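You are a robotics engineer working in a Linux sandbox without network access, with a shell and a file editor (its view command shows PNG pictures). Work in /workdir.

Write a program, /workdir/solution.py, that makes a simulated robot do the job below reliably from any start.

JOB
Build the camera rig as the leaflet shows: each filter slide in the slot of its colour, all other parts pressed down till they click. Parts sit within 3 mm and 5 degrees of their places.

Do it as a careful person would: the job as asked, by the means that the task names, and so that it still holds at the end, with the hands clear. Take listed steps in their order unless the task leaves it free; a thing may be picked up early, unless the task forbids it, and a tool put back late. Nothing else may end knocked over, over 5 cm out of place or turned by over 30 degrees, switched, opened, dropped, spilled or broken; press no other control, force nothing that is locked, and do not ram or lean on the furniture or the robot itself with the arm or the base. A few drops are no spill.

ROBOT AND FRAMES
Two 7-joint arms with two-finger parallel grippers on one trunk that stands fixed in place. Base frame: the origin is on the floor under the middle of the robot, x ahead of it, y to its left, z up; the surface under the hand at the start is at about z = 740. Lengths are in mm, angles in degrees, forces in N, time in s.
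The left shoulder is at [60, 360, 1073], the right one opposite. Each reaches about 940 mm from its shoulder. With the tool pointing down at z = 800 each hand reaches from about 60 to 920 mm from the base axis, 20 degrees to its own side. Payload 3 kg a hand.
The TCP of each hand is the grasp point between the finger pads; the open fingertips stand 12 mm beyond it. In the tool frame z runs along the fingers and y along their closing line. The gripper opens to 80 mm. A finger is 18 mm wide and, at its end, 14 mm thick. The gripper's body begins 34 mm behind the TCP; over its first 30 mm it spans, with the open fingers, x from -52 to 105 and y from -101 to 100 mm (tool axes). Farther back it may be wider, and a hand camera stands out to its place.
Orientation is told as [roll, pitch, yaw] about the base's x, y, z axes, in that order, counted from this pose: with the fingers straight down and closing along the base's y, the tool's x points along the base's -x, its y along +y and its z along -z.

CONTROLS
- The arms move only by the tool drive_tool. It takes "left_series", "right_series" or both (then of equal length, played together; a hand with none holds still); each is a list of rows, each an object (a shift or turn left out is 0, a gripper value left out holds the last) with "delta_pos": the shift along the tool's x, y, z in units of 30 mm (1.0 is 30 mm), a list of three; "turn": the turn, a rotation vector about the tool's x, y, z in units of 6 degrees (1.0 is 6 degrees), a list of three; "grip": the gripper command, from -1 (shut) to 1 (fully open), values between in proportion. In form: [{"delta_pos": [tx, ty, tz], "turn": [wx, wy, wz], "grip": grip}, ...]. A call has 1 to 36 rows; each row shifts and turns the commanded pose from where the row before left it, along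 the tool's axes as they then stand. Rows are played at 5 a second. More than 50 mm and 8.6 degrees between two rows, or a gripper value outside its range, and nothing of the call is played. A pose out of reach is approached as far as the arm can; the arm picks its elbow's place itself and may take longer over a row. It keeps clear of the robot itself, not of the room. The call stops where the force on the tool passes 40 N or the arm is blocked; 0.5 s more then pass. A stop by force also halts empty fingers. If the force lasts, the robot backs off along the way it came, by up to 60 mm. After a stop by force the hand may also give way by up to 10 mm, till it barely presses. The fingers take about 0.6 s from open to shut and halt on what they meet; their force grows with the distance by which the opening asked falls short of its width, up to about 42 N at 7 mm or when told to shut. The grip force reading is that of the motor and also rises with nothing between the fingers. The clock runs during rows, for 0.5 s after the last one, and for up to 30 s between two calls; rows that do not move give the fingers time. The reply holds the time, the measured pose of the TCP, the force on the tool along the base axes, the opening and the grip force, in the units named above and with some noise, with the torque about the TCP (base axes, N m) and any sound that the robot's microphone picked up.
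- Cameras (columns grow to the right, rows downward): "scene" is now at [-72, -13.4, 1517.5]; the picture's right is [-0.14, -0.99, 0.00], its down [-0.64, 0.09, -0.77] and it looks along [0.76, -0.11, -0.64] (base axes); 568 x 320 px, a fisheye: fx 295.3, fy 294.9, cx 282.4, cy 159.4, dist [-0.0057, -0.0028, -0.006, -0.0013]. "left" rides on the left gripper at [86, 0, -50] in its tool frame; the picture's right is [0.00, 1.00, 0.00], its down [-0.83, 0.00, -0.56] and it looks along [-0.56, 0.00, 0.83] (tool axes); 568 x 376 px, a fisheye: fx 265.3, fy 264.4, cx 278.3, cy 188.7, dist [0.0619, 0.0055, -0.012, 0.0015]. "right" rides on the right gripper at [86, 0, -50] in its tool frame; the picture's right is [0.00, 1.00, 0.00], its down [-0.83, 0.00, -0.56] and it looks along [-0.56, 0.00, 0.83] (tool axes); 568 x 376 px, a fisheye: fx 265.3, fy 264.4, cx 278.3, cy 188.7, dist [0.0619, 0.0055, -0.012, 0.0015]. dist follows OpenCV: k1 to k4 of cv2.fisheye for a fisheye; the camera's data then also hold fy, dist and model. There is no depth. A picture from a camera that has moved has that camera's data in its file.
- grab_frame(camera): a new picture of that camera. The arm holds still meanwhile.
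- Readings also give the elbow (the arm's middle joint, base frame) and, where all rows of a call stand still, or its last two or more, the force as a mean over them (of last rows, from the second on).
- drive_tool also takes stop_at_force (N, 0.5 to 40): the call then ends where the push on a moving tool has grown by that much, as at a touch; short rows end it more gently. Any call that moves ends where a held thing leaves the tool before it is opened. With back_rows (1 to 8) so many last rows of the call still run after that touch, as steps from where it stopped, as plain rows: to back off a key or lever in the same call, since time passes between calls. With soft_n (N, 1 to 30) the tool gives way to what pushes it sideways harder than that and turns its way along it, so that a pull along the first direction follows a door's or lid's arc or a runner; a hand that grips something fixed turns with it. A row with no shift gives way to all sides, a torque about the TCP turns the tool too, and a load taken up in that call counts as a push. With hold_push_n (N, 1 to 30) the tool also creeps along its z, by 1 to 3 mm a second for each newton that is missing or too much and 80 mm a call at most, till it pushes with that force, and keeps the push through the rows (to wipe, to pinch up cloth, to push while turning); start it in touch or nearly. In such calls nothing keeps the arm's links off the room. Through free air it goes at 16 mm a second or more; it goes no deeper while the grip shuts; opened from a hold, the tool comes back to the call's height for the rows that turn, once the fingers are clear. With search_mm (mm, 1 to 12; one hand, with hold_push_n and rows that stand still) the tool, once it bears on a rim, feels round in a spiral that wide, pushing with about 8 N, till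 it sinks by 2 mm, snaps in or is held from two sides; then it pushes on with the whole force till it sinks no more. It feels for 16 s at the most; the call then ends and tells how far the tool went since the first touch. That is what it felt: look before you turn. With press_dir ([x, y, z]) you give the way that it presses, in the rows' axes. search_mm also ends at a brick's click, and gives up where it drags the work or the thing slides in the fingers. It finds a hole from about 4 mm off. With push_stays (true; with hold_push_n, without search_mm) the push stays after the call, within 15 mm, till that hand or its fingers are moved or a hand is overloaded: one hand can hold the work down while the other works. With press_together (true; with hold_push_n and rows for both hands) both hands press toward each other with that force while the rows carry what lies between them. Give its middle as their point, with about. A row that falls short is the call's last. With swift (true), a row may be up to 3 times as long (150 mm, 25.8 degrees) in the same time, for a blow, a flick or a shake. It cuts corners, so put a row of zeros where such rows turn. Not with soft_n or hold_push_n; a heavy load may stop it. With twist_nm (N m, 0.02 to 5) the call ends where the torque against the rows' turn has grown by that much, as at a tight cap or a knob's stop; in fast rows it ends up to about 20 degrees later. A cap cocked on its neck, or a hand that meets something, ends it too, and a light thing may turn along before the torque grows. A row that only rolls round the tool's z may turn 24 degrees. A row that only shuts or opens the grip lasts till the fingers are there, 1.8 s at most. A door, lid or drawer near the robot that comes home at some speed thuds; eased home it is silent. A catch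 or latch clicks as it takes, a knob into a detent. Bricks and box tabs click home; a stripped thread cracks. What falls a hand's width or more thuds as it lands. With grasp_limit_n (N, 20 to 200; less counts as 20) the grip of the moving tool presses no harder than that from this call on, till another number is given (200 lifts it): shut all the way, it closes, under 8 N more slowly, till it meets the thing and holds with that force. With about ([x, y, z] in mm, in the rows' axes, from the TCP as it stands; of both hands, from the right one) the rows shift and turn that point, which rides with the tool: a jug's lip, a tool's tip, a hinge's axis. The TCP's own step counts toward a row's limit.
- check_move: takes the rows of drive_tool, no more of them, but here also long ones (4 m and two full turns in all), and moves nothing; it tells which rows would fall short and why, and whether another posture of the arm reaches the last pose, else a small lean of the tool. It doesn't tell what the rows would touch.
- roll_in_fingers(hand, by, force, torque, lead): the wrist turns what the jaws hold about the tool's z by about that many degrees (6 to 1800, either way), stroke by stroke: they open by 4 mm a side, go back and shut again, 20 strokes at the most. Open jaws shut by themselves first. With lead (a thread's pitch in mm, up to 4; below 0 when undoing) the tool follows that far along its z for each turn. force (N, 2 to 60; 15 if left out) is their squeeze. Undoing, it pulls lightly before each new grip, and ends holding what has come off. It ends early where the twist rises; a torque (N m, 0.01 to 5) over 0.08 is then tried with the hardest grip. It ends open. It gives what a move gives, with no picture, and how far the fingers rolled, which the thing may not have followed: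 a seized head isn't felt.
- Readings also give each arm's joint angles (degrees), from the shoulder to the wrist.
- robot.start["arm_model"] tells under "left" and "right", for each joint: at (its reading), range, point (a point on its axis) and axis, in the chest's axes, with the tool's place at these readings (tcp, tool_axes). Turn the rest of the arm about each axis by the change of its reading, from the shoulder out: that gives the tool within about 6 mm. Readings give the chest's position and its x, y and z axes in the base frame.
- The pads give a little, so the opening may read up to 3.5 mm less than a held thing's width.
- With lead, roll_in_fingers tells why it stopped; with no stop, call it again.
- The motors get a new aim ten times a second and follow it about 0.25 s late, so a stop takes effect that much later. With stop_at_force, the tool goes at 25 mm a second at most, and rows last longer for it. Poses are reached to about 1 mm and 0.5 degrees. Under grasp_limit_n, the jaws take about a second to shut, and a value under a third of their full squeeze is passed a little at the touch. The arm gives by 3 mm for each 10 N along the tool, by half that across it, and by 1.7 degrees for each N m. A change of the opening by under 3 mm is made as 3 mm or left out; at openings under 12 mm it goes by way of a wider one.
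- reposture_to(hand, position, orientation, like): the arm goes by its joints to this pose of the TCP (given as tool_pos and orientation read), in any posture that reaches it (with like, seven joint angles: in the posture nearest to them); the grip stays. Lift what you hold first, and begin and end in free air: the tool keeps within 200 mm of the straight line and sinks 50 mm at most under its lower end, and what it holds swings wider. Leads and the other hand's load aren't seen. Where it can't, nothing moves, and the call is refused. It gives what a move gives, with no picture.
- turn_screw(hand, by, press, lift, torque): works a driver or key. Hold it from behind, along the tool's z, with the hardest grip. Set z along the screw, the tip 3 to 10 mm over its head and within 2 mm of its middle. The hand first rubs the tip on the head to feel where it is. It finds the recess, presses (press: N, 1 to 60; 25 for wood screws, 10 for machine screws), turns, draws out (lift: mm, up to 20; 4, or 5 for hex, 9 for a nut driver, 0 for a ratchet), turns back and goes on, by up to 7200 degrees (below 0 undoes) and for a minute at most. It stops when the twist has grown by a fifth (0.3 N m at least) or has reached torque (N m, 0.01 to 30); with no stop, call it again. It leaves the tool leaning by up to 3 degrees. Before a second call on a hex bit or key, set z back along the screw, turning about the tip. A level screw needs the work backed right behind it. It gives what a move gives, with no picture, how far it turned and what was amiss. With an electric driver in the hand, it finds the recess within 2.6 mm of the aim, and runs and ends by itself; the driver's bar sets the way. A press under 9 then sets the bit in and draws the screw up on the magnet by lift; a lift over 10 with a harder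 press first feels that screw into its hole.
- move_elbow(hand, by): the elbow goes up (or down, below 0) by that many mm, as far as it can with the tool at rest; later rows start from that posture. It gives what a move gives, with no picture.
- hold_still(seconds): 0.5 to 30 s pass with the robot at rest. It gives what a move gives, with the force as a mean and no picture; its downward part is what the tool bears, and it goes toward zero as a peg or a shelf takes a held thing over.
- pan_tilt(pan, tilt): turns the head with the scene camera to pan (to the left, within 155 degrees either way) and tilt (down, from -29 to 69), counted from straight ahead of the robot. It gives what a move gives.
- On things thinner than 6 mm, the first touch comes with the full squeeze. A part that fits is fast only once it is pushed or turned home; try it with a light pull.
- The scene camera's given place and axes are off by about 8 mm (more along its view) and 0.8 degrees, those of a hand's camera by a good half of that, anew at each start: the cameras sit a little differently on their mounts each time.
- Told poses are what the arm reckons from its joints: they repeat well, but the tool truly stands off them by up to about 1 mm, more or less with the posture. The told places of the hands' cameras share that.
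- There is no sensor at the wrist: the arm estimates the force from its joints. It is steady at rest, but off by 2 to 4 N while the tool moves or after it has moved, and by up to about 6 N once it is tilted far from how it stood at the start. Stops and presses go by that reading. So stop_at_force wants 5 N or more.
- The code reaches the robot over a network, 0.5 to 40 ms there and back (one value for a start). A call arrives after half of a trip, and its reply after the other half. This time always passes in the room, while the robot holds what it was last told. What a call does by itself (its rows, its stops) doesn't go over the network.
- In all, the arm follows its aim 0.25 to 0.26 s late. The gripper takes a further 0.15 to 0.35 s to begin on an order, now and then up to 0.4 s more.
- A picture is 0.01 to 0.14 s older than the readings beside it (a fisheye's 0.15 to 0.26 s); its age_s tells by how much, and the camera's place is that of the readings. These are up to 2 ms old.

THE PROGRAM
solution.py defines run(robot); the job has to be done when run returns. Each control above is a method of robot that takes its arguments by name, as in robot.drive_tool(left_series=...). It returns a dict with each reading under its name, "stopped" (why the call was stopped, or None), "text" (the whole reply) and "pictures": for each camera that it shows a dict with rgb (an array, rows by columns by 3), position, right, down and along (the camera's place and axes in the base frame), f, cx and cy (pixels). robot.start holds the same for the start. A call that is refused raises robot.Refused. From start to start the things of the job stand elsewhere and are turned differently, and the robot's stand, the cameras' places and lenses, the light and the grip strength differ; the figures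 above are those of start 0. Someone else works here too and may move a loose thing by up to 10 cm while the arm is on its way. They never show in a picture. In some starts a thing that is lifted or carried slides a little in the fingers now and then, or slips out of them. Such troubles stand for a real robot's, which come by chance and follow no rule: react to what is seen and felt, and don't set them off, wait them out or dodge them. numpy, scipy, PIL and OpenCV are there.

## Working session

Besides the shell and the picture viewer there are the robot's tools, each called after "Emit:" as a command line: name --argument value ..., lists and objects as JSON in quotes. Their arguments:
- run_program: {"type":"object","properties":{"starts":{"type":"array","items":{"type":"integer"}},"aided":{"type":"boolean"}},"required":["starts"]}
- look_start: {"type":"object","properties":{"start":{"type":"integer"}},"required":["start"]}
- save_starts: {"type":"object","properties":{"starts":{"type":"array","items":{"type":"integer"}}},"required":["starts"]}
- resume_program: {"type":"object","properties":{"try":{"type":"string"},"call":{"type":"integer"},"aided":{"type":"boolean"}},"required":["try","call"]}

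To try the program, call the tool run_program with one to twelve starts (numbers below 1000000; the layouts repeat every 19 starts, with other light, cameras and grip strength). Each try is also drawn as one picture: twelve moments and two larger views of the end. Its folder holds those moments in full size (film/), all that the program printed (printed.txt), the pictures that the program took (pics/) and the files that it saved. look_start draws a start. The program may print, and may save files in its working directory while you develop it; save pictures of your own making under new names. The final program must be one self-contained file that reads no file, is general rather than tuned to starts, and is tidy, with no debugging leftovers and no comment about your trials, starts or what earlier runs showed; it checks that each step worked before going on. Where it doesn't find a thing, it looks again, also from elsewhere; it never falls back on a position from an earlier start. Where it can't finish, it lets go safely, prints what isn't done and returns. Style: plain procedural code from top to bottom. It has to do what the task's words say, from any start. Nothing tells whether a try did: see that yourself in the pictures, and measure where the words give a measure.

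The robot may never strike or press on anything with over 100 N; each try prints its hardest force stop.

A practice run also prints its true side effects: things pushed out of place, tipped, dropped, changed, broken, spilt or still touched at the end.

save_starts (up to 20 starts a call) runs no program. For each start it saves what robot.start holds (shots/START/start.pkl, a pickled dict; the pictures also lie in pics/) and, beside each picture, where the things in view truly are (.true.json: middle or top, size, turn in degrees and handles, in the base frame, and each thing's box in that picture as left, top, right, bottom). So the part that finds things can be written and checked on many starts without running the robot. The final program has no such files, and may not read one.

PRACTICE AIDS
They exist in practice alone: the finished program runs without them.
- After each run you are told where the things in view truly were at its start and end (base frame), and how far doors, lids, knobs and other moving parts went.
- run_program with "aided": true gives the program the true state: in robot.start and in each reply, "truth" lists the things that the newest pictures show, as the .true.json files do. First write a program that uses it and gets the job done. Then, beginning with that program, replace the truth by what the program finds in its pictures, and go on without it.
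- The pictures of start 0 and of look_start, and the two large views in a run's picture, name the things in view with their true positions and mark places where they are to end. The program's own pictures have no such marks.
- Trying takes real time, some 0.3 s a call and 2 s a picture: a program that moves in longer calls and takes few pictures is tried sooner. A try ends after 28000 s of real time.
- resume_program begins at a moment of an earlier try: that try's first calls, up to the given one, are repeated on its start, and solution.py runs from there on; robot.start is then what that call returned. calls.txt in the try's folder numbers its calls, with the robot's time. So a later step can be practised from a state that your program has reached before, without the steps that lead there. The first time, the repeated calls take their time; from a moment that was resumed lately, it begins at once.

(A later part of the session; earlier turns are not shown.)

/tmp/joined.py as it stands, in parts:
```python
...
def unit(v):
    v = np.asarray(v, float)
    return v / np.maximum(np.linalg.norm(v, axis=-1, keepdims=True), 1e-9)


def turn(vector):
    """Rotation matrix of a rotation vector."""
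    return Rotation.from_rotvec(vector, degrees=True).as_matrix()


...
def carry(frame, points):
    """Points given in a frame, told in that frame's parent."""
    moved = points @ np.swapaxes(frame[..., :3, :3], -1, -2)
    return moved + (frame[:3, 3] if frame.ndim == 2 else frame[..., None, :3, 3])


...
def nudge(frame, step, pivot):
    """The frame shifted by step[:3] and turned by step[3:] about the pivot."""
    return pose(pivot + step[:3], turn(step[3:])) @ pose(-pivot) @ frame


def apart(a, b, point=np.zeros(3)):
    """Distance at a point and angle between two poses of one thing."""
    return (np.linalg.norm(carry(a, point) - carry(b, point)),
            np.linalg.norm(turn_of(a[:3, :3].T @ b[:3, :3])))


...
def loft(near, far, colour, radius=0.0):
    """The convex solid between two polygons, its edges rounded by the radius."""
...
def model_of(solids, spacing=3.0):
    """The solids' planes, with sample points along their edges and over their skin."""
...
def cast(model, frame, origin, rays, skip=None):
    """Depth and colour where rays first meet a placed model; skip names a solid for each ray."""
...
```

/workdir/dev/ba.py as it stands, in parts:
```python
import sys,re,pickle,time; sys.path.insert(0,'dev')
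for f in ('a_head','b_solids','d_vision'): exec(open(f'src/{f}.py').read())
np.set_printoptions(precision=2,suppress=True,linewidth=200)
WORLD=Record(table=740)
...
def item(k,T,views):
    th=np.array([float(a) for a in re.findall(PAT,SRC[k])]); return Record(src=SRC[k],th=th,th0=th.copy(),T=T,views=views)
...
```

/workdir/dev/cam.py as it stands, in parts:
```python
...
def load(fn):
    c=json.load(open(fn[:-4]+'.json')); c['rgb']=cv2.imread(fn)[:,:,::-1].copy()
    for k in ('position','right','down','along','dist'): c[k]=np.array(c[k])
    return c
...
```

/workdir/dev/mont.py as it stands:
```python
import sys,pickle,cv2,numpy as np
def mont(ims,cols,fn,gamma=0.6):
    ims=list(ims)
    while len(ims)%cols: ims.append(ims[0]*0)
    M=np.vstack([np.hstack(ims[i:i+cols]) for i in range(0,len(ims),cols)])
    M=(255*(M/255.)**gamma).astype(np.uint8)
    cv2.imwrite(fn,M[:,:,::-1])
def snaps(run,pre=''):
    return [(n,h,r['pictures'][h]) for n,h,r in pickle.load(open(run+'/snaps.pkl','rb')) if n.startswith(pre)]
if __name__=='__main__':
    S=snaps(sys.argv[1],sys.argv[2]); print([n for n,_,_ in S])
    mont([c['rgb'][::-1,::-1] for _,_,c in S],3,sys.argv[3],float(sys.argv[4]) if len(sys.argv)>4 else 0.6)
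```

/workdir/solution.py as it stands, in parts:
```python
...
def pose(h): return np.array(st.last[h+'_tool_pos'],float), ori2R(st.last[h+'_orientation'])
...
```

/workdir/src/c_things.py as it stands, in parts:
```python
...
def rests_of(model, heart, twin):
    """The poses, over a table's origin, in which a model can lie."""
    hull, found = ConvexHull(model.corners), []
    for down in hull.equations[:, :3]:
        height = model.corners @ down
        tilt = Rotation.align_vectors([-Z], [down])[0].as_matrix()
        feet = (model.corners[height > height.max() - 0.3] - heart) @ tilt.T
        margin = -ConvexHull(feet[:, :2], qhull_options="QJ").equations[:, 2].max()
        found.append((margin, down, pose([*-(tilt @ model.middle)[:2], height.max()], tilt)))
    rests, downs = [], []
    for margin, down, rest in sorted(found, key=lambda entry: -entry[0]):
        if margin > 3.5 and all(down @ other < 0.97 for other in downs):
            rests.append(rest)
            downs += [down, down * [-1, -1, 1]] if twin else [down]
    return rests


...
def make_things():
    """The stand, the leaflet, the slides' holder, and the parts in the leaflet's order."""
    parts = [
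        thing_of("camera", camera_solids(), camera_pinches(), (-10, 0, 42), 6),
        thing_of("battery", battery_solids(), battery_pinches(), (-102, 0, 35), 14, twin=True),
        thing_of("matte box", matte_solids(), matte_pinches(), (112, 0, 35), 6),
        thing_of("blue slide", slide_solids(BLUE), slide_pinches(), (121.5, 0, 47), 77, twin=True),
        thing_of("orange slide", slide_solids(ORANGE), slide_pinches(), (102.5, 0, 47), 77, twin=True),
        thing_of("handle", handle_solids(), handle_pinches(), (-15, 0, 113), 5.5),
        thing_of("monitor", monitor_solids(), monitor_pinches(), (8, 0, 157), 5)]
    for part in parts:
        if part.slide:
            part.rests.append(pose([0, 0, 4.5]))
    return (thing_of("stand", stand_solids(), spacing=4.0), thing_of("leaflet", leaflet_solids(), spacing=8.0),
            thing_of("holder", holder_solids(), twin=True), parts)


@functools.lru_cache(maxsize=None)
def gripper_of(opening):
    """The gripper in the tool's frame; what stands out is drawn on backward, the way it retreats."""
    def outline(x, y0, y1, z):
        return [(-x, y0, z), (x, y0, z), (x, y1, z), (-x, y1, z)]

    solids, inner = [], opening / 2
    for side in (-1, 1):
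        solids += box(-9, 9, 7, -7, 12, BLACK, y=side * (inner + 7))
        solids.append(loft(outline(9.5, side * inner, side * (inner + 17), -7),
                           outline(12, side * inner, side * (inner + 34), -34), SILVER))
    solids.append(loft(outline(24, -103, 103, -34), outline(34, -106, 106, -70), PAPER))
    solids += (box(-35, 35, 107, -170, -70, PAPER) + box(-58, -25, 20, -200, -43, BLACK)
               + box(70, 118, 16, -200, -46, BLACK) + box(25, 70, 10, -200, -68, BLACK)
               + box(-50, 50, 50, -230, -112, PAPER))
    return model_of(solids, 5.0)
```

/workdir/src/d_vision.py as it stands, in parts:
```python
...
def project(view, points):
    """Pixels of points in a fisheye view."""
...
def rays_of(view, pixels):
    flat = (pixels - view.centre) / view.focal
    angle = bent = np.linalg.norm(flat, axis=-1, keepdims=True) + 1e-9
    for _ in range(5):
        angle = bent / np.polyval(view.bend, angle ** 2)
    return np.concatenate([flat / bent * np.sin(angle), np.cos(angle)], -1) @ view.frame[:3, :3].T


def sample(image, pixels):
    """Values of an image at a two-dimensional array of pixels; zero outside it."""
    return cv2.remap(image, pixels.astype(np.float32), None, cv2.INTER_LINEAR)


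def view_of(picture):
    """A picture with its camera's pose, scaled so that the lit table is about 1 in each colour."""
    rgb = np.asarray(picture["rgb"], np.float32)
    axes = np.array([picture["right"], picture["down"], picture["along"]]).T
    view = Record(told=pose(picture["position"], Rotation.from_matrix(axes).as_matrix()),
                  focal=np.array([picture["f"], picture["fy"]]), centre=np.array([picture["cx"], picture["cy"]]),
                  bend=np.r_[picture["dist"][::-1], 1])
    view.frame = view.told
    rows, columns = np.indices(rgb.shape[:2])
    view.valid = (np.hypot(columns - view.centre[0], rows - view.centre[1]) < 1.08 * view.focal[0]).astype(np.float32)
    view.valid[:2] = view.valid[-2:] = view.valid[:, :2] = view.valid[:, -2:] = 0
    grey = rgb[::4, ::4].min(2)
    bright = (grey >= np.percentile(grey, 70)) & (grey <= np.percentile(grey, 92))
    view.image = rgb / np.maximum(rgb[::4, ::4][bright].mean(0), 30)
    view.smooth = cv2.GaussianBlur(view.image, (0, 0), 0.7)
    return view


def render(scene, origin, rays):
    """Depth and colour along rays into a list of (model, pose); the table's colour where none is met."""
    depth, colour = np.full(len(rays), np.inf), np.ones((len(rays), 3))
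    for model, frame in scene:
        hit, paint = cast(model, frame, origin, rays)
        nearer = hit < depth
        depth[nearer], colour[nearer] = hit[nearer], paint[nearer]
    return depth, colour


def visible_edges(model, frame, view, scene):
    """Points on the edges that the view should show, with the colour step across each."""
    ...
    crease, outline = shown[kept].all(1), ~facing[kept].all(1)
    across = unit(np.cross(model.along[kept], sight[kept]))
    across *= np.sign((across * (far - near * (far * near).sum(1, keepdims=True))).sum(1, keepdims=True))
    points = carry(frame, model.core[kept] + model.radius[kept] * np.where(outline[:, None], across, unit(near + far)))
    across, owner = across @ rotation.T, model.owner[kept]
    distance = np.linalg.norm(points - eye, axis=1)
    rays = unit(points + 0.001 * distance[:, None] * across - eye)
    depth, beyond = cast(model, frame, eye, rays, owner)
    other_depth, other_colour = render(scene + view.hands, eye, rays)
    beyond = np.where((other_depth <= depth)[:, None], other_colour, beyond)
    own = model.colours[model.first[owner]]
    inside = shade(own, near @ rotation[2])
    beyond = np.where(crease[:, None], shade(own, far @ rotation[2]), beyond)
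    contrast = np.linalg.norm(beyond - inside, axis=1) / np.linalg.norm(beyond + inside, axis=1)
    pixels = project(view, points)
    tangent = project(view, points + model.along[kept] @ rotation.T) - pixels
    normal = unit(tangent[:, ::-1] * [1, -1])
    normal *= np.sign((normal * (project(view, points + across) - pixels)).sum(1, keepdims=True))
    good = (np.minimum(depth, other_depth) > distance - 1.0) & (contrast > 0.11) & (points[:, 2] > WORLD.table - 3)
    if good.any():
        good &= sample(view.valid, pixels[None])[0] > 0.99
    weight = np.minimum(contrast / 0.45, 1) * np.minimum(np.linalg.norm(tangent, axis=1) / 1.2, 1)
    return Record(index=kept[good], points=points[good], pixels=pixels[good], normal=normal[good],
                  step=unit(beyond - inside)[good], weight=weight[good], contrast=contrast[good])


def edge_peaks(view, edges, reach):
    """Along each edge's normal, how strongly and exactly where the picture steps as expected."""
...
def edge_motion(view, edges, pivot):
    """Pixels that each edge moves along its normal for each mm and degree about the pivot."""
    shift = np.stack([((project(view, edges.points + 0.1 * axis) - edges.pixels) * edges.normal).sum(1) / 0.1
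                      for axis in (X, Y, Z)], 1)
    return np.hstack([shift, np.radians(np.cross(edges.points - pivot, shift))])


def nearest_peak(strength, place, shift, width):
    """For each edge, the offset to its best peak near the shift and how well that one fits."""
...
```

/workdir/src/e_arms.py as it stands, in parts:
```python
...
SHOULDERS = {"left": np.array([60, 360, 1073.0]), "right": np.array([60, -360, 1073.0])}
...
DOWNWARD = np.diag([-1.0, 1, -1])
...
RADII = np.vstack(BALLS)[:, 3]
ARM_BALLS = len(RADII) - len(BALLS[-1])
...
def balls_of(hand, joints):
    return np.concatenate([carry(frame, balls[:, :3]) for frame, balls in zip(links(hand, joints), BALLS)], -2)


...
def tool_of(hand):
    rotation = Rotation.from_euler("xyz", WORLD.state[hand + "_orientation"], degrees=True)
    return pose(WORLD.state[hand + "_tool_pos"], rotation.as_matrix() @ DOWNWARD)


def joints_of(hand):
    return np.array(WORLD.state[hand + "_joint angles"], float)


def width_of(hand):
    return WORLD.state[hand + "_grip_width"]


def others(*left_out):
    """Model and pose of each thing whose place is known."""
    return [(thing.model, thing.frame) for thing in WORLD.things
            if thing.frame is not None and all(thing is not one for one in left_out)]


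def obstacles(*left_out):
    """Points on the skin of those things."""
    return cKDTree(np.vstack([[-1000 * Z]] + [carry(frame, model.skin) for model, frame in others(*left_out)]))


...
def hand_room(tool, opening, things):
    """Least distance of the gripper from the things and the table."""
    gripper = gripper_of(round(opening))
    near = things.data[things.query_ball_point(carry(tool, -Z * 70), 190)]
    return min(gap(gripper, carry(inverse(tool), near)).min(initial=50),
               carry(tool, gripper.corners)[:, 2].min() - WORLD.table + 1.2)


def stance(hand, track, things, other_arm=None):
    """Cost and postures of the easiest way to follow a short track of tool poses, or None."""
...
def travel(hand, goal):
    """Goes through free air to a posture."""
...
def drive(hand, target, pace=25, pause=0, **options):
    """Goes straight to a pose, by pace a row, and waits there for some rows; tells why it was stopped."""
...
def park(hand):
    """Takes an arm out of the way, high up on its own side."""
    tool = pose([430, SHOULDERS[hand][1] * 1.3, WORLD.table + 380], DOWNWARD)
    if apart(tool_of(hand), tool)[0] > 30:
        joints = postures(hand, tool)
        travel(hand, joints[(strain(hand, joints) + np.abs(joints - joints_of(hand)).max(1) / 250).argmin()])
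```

```bash
cd /workdir && python3 - <<'EOF'
s=open('src/c_things.py').read()
s=s.replace("if margin > 3.5 and","if margin > 2.5 and")
s=s.replace("part.rests.append(pose([0, 0, 4.5]))","part.rests = [part.rests[0], pose([0, 0, 4.5])]")
open('src/c_things.py','w').write(s)
EOF
git init -q . 2>/dev/null; mv src/e_arms.py src/d_arms.py; mv src/d_vision.py src/e_vision.py; sed -i "s/'d_vision'/'e_vision'/" dev/ba.py
python3 - <<'EOF'
s=open('/workdir/src/e_vision.py').read()
a=s.index('def view_of'); b=s.index('def render')
s=s[:a]+'''def looks_of(colours):
    """Darkness and two hues, all of them zero for the bare table, lit or in shadow."""
    level = colours.mean(-1, keepdims=True)
    hues = (colours - level) @ np.array([[0.71, -0.41], [0, 0.82], [-0.71, -0.41]]) / (level + 0.15)
    hues = unit(hues) * np.clip((np.linalg.norm(hues, axis=-1, keepdims=True) - 0.1) / 0.25, 0, 1.4)
    return np.concatenate([np.clip((0.64 - level) / 0.28, 0, 1), hues], -1).astype(np.float32)


def robot_mask(view, hand, shape):
    """Pixels that show the grippers or the other arm."""
    rays = rays_of(view, np.indices((shape[1] // 4, shape[0] // 4)).T.reshape(-1, 2) * 4 + 1.5)
    eye = view.frame[:3, 3]
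    grippers = [(gripper_of(round(width_of(one)), False), tool_of(one)) for one in HANDS]
    hidden = np.isfinite(render(grippers, eye, rays)[0])
    centres = balls_of(OTHER[hand], joints_of(OTHER[hand]))[:ARM_BALLS] - eye
    ahead = np.maximum(rays @ centres.T, 0)
    hidden |= ((centres ** 2).sum(1) - ahead ** 2 < RADII[:ARM_BALLS] ** 2).any(1)
    hidden = cv2.dilate(hidden.reshape(shape[0] // 4, -1).astype(np.uint8), np.ones((3, 3)))
    return cv2.resize(hidden, shape[::-1], interpolation=cv2.INTER_NEAREST) > 0


def view_of(picture, hand):
    """A picture with its camera's pose, scaled so that the lit table is about 1 in each colour."""
    rgb = np.asarray(picture["rgb"], np.float32)
    axes = np.array([picture["right"], picture["down"], picture["along"]]).T
    view = Record(hand=hand, told=pose(picture["position"], Rotation.from_matrix(axes).as_matrix()),
                  focal=np.array([picture["f"], picture["fy"]]), centre=np.array([picture["cx"], picture["cy"]]),
                  bend=np.r_[picture["dist"][::-1], 1])
    remount(view)
    rows, columns = np.indices(rgb.shape[:2])
    valid = np.hypot(columns - view.centre[0], rows - view.centre[1]) < 1.08 * view.focal[0]
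    valid[:2] = valid[-2:] = valid[:, :2] = valid[:, -2:] = False
    valid &= ~robot_mask(view, hand, rgb.shape[:2])
    pixels = rgb[valid][::7]
    low, high = np.percentile(pixels.min(1), [70, 92])
    white = np.maximum(pixels[(pixels.min(1) >= low) & (pixels.min(1) <= high)].mean(0), 30)
    view.valid = valid.astype(np.float32)
    view.smooth = cv2.GaussianBlur(rgb / white, (0, 0), 0.7)
    view.looks = looks_of(view.smooth) * view.valid[..., None]
    return view


def remount(view):
    """Corrects a view's pose by how its camera sits on the hand."""
    offset = WORLD.mounts[view.hand]
    view.frame = view.told @ pose(offset[:3], turn(offset[3:]))


def look(hand):
    return view_of(WORLD.robot.grab_frame(camera=hand)["pictures"][hand], hand)


'''+s[b:]
s=s.replace("render(scene + view.hands, eye, rays)","render(scene, eye, rays)")
s=s.replace("return Record(index=kept[good], points","return Record(points")
s+='''

def edge_terms(model, frame, view, scene, pivot, reach):
    """For the edges in a view: peaks, motion with the thing, motion with the camera, and weights."""
    edges = visible_edges(model, frame, view, scene)
    if not len(edges.points):
        return [np.zeros((0, n)) for n in (2 * reach + 1, 2 * reach + 1, 6, 6)] + [np.zeros(0)]
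    with_camera = -edge_motion(view, edges, view.frame[:3, 3]) @ np.kron(np.eye(2), view.frame[:3, :3])
    return [*edge_peaks(view, edges, reach), edge_motion(view, edges, pivot), with_camera, edges.weight]


def leeway(shift, twist, axes=np.eye(3)):
    """Columns of the errors to be expected in a pose, along and about these axes."""
    return np.kron(np.eye(2), axes) * np.r_[shift, twist]


def best_step(strength, place, motion, weight, errors):
    """Among random steps within the leeway, the one that brings most edges near to peaks."""
    reach = strength.shape[1] // 2
    field = (strength[:, None] / (1 + ((np.arange(-reach, reach + 1)[:, None] - place[:, None]) / 2) ** 2)).max(2)
    field = np.pad(field * weight[:, None], ((0, 0), (1, 1)))
    best = np.zeros((1, 6))
    for scale in (1, 0.4, 0.15):
        trials = np.vstack([best, best[RANDOM.integers(len(best), size=600)] + scale * RANDOM.normal(size=(600, 6))])
        shifts = np.clip(np.rint(trials @ errors.T @ motion.T).astype(int) + reach + 1, 0, 2 * reach + 2)
        score = field[np.arange(len(field)), shifts].sum(1) - 0.3 * (trials ** 2).sum(1)
        best = trials[np.argsort(-score)[:6]]
    return errors @ best[0]


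def fit(thing, frame, views, errors, pivot=None):
    """The pose near a given one that puts a thing's edges on those in the views, and the share found."""
    scene, prior, total = others(thing), np.linalg.inv(errors @ errors.T), np.zeros(6)
    pivot = carry(frame, thing.model.middle) if pivot is None else pivot
    for reach, widths in ((18, (2.5, 2)), (6, (2, 1.5, 1.2)), (4, (1, 1))):
        terms = [edge_terms(thing.model, frame, view, scene, pivot + total[:3], reach) for view in views]
        strength, place, motion, _, weight = map(np.concatenate, zip(*terms))
        if weight.sum() < 12:
            return frame, 0.0
        step = best_step(strength, place, motion, weight, errors) if reach > 10 else np.zeros(6)
        for width in np.repeat(widths, 3):
            offset, quality = nearest_peak(strength, place, motion @ step, width)
            pull = motion.T * quality * weight * 0.5
            step += np.linalg.solve(pull @ motion + prior, pull @ offset - prior @ (total + step))
        frame, total = nudge(frame, step, pivot + total[:3]), total + step
    return frame, quality @ weight / weight.sum()


def calibrate(things, views):
    """Finds how the cameras sit on the hands, together with the poses of the things that they saw."""
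    errors = np.r_[np.tile([5, 5, 5, 0.6, 0.6, 0.6], 2), np.tile([20, 20, 10, 3, 3, 10], len(things))]
    for width in (5, 4, 3, 2, 1.5, 1, 1):
        normal, pulls = np.diag(errors ** -2), np.zeros(len(errors))
        pulls[:12] = -np.concatenate([WORLD.mounts[hand] for hand in HANDS]) / errors[:12] ** 2
        for (index, thing), view in itertools.product(enumerate(things, 2), views):
            strength, place, motion, with_camera, weight = edge_terms(
                thing.model, thing.frame, view, others(thing), carry(thing.frame, thing.model.middle), int(2 * width + 2))
            offset, quality = nearest_peak(strength, place, np.zeros(len(weight)), width)
            columns = np.r_[np.arange(6) + 6 * HANDS.index(view.hand), np.arange(6) + 6 * index]
            motion = np.c_[with_camera, motion]
            pull = motion.T * quality * weight * 0.2
            normal[np.ix_(columns, columns)] += pull @ motion
            pulls[columns] += pull @ offset
        steps = np.linalg.solve(normal, pulls).reshape(-1, 6)
        for hand, step in zip(HANDS, steps):
            WORLD.mounts[hand] = WORLD.mounts[hand] + step
        for thing, step in zip(things, steps[2:]):
            thing.frame = nudge(thing.frame, step, carry(thing.frame, thing.model.middle))
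        for view in views:
            remount(view)
'''
open('/workdir/src/e_vision.py','w').write(s)
s=open('/workdir/src/c_things.py').read()
a=s.index('@functools')
s=s[:a]+'''@functools.lru_cache(maxsize=None)
def gripper_of(opening, swept=True):
    """The gripper in the tool's frame; swept, it is a little fuller and covers the way that it retreats."""
    def outline(x, y0, y1, z):
        return [(-x, y0, z), (x, y0, z), (x, y1, z), (-x, y1, z)]

    solids, inner, back = [], opening / 2, -200 if swept else -86
    for side in (-1, 1):
        solids += box(-9, 9, 7, -7, 12, BLACK, y=side * (inner + 7))
        solids.append(loft(outline(9.5, side * inner, side * (inner + 17), -7),
                           outline(12, side * (inner if swept else inner + 10), side * (inner + 34), -34), SILVER))
    solids.append(loft(outline(21 + 3 * swept, -103, 103, -34), outline(31 + 3 * swept, -106, 106, -70), PAPER))
    solids += (box(-35, 35, 107, -170, -70, PAPER) + box(-58, -25, 20, back, -43, BLACK)
               + box(70, 118, 16, back, -42, BLACK) + box(25, 70, 10, back - 16, -68, BLACK)
               + box(-50, 50, 50, -230, -112, PAPER))
    return model_of(solids, 5.0)
'''
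open('/workdir/src/c_things.py','w').write(s)
EOF
cat > src/f_finding.py <<'EOF'


# ---------------------------------------------------------------- finding things

def level_grid(middle, cell, count):
    """A level square of points, count cells to each side of the middle."""
    return middle + np.insert(np.indices((2 * count + 1,) * 2).transpose(1, 2, 0) - count, 2, 0, 2) * cell


def seen_at(view, points, cell, scene):
    """A view's looks at a grid of points, and how far neither the robot nor the scene hides each."""
    eye, pixels = view.frame[:3, 3], project(view, points)
    blur = 0.35 * cell * view.focal[0] / np.linalg.norm(points.mean((0, 1)) - eye)
    hidden = np.isfinite(render(scene, eye, unit(points - eye).reshape(-1, 3))[0]).reshape(points.shape[:2])
    known = (sample(view.valid, pixels) > 0.99) & (cv2.dilate(hidden.astype(np.uint8), np.ones((3, 3))) == 0)
    return sample(cv2.GaussianBlur(view.looks, (0, 0), blur), pixels) * known[..., None], known


def likeness(thing, frames, views, cells=30, shifts=0):
    """How like the views (0 to 1) a thing looks at each pose and each level shift; and those shifts."""
    model, cell, half = thing.model, thing.model.size / cells, int(1.3 * cells)
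    points = level_grid(np.mean([carry(frame, model.middle) for frame in frames], 0), cell, half + shifts)
    inner = points[shifts:len(points) - shifts, shifts:len(points) - shifts]
    match, total = 0, 1e-6
    for view in views:
        seen, known = seen_at(view, points, cell, others(thing))
        rays = unit(inner - view.frame[:3, 3]).reshape(-1, 3)
        depth, colour = map(np.array, zip(*[cast(model, frame, view.frame[:3, 3], rays) for frame in frames]))
        inside = np.isfinite(depth)
        wanted = looks_of(colour) * inside[..., None]
        around = np.array([cv2.dilate(one.reshape(inner.shape[:2]).astype(np.float32), np.ones((5, 5))).ravel()
                           for one in inside])
        layers = np.dstack([seen, 0.9 * known + 0.1, (seen ** 2).sum(2)]).astype(np.float32)
        windows = sliding_window_view(layers, inner.shape[:2], (0, 1)).reshape(-1, 5, len(rays))
        match += 2 * wanted.transpose(0, 2, 1).reshape(len(frames), -1) @ windows[:, :3].reshape(len(windows), -1).T
        total += (wanted ** 2).sum(2) @ windows[:, 3].T + around @ windows[:, 4].T
    return match / total, level_grid(0, cell, shifts).reshape(-1, 3)


def views_on(point, size, views, count):
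    """The views that show the surroundings of a point best."""
    def worth(view):
        sight = point - view.frame[:3, 3]
        shown = sample(view.valid, project(view, level_grid(point, size / 3, 3))).mean()
        return shown ** 2 * -unit(sight)[2] / np.linalg.norm(sight)

    ranked = sorted(views, key=worth, reverse=True)
    return [view for view in ranked[:count] if worth(view) > 0.2 * worth(ranked[0])]


def blots(views):
    """Places on the table that look dark or coloured in all views and belong to no known thing."""
    points = level_grid(np.array([700, 0, WORLD.table + 8]), 8.0, 95)
    marks, counts = np.ones(points.shape[:2]), 0
    for view in views:
        seen, known = seen_at(view, points, 8.0, others())
        known &= unit(points - view.frame[:3, 3])[..., 2] < -0.5
        marks, counts = np.minimum(marks, np.where(known, np.linalg.norm(seen, axis=2), 1)), counts + known
    bare = cv2.convexHull(np.argwhere((marks < 0.1) & (counts > 0))[:, ::-1].astype(np.int32))
    marks *= cv2.fillConvexPoly(np.zeros(marks.shape), bare, 1) * (counts > 0)
    peaks = cv2.GaussianBlur(marks, (0, 0), 2.2) - cv2.GaussianBlur(marks, (0, 0), 10)
    found = []
    while peaks.max() > 0.1 and len(found) < 24:
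        found.append(points.reshape(-1, 3)[peaks.argmax()])
        peaks[np.linalg.norm(points - found[-1], axis=2) < 55] = 0
    return found


def find(thing, views, places):
    """Looks for a thing resting near any of these places and, if it is there, notes its pose."""
    guesses = []
    for place in places:
        shown = views_on(place, thing.model.size, views, 3)
        frames = [pose([*place[:2], WORLD.table], turn(Z * yaw)) @ rest
                  for rest in thing.rests for yaw in range(0, 360, 12)]
        if shown:
            scores, shifts = likeness(thing, frames, shown, 11, 11)
            guesses += [(score.max(), pose(shifts[score.argmax()]) @ frame) for score, frame in zip(scores, frames)]
    guesses.sort(key=lambda guess: -guess[0])
    tried, results, cell = [], [], thing.model.size / 11
    for score, frame in guesses:
        if len(tried) == 6 or score < max(guesses[0][0] - 0.12, 0.35):
            break
        if not any(same_pose(thing, frame, earlier, 3 * cell, 26) for earlier in tried):
            tried.append(frame)
            shown = views_on(carry(frame, thing.model.middle), thing.model.size, views, 4)
            frame, support = fit(thing, frame, shown, leeway([0.6 * cell, 0.6 * cell, 3], [1.5, 1.5, 5]))
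            results.append((likeness(thing, [frame], shown)[0].item() + 0.25 * support, frame))
    score, frame = max(results, key=lambda result: result[0], default=(0, None))
    if score > 0.7:
        thing.frame = frame
    return score > 0.7


def same_pose(thing, one, two, distance, angle):
    """Whether two poses of a thing are this near to each other, or its twin's is."""
    return any(np.all(np.array(apart(one, two @ pose(rotation=turn(Z * half)), thing.model.middle)) < (distance, angle))
               for half in ((0, 180) if thing.twin else (0,)))


def aimed(point, distance, bearing, dip):
    """The tool's pose whose camera looks at a point, clear of the fingers, along a bearing and down by dip."""
    tilt = turn(Z * bearing) @ turn(Y * (dip - 68))
    sight = turn(Z * bearing) @ turn(Y * dip) @ X
    return pose(point - distance * sight, tilt @ DOWNWARD) @ pose([-86, 0, 50])


def look_from(hand, tools):
    """A view from the first of these poses that is easy to reach, or None."""
    things, other_arm = obstacles(WORLD.held[hand]), balls_of(OTHER[hand], joints_of(OTHER[hand]))
    for tool in tools:
        way = hand_room(tool, 80, things) > 35 and stance(hand, [tool], things, other_arm)
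        if way and way.cost < 5:
            travel(hand, way.joints[0])
            drive(hand, tool, pause=2)
            return look(hand)
    return None


def look_around(hand, point, distance, bearings):
    """Views of a point from about these bearings, counted from the shoulder's."""
    offset = point - SHOULDERS[hand]
    ahead = np.degrees(np.arctan2(offset[1], offset[0]))
    views = [look_from(hand, [aimed(point, distance + farther, ahead + bearing * share, dip)
                              for farther in (0, 60, 140) for share in (1, 0.7, 0.4) for dip in (58, 70, 46)])
             for bearing in bearings]
    return [view for view in views if view]


def sweep(height):
    """Views of the whole table from above, by each hand over its own half."""
    views = []
    for hand, side in zip(HANDS, (1, -1)):
        park(OTHER[hand])
        for x, y, bearing, dip in ((520, 400, 0, 80), (820, 330, 0, 72), (800, 40, -30, 70), (500, 100, -80, 76)):
            point = np.array([x, y * side, WORLD.table])
            views.append(look_from(hand, [aimed(point, height, bearing * side, dip - less) for less in (0, 8, 16)]))
    return [view for view in views if view]
EOF
cat > dev/exp2.py <<'EOF'


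import pickle
LOG=[]
_look=look
def look(hand):
    r=WORLD.robot.grab_frame(camera=hand)
    LOG.append((hand,r['pictures'][hand],{k:v for k,v in WORLD.state.items() if k not in('pictures','truth')},r.get('truth')))
    return True
def run(robot):
    WORLD.robot,WORLD.state,WORLD.table=robot,robot.start,740.0
    WORLD.held={h:None for h in HANDS}; WORLD.mounts={h:np.zeros(6) for h in HANDS}; WORLD.things=[]
    print(len(sweep(450)))
    T={t['name']:t for l in LOG for t in l[3]}
    s=np.array(T['camera table stand']['centre'])
    for h in HANDS[::-1]:
        park(OTHER[h]); print(len(look_around(h,s,300,(-80,0,80))))
    pickle.dump(LOG,open('log.pkl','wb'))
    print(WORLD.state['clock'])
EOF
cat src/*.py dev/exp2.py > solution.py
```

```text
(no output)
```

Emit:
run_program --starts '[0,1]' --aided true

```text
start 0: the program ran to its end; ended at 61 s after 50 calls; force stops 0; side effects: none; picture: runs/008_start0/film.png
truly, at the start (base frame, mm): camera table stand middle [554.0, 2.0, 764.0], turned 3.0 degrees; orange filter slide middle [615.0, -493.0, 794.0], turned -83.0 degrees; blue filter slide middle [610.0, -445.0, 794.0], turned -83.0 degrees; box camera middle [470.0, 250.0, 768.0], turned 168.0 degrees; block battery middle [689.0, 312.0, 758.0], turned -146.0 degrees; matte box middle [828.0, -399.0, 767.0], turned 79.0 degrees; carrying handle middle [781.0, -116.0, 756.0], turned 106.0 degrees; field monitor middle [679.0, -268.0, 751.0], turned 161.0 degrees; slotted holder middle [613.0, -469.0, 750.0], turned -83.0 degrees
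truly, at the end (base frame, mm): camera table stand middle [554.0, 2.0, 764.0], turned 3.0 degrees; orange filter slide middle [615.0, -493.0, 794.0], turned -83.0 degrees; blue filter slide middle [610.0, -445.0, 794.0], turned -83.0 degrees; box camera middle [470.0, 250.0, 768.0], turned 168.0 degrees; block battery middle [689.0, 312.0, 758.0], turned -146.0 degrees; matte box middle [828.0, -399.0, 767.0], turned 79.0 degrees; carrying handle middle [781.0, -116.0, 756.0], turned 106.0 degrees; field monitor middle [679.0, -268.0, 751.0], turned 161.0 degrees; slotted holder middle [613.0, -469.0, 750.0], turned -83.0 degrees
8
3
3
60.9

start 1: the program ran to its end; ended at 61 s after 50 calls; force stops 0; side effects: none; picture: runs/008_start1/film.png
truly, at the start (base frame, mm): camera table stand middle [576.0, -51.0, 764.0], turned 162.0 degrees; orange filter slide middle [603.0, -423.0, 794.0], turned -108.0 degrees; blue filter slide middle [618.0, -378.0, 794.0], turned -108.0 degrees; box camera middle [591.0, 220.0, 768.0], turned 153.0 degrees; block battery middle [817.0, 343.0, 758.0], turned 33.0 degrees; matte box middle [592.0, -238.0, 767.0], turned -107.0 degrees; carrying handle middle [704.0, 103.0, 756.0], turned 9.0 degrees; field monitor middle [742.0, -414.0, 751.0], turned -109.0 degrees; slotted holder middle [611.0, -401.0, 750.0], turned -108.0 degrees
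truly, at the end (base frame, mm): camera table stand middle [576.0, -51.0, 764.0], turned 162.0 degrees; orange filter slide middle [603.0, -423.0, 794.0], turned -108.0 degrees; blue filter slide middle [618.0, -378.0, 794.0], turned -108.0 degrees; box camera middle [591.0, 220.0, 768.0], turned 153.0 degrees; block battery middle [817.0, 343.0, 758.0], turned 33.0 degrees; matte box middle [592.0, -238.0, 767.0], turned -107.0 degrees; carrying handle middle [704.0, 103.0, 756.0], turned 9.0 degrees; field monitor middle [742.0, -414.0, 751.0], turned -109.0 degrees; leaflet middle [884.0, -73.0, 873.0], turned -85.0 degrees; slotted holder middle [611.0, -401.0, 750.0], turned -108.0 degrees
8
3
3
61.1
```

```bash
cd /workdir && cat runs/008_start0/calls.txt | cut -c1-150 | head -20; python3 -c "
import sys; sys.path.insert(0,'dev')
from mont import *
L=pickle.load(open('runs/008_start0/log.pkl','rb'))
mont([l[1]['rgb'][::-1,::-1] for l in L[:12]],3,'dev/a.png',0.8)
"
```

```text
1 2.5 s reposture_to
2 4.0 s reposture_to
3 5.2 s drive_tool
4 5.2 s grab_frame
5 7.5 s reposture_to
6 8.6 s drive_tool
7 8.6 s grab_frame
8 9.9 s reposture_to
9 11.0 s drive_tool
10 11.0 s grab_frame
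11 13.7 s reposture_to
12 14.8 s drive_tool
13 14.8 s grab_frame
14 17.2 s reposture_to
15 19.0 s reposture_to
16 20.1 s drive_tool
17 20.1 s grab_frame
18 22.5 s reposture_to
19 23.6 s drive_tool
20 23.6 s grab_frame
```

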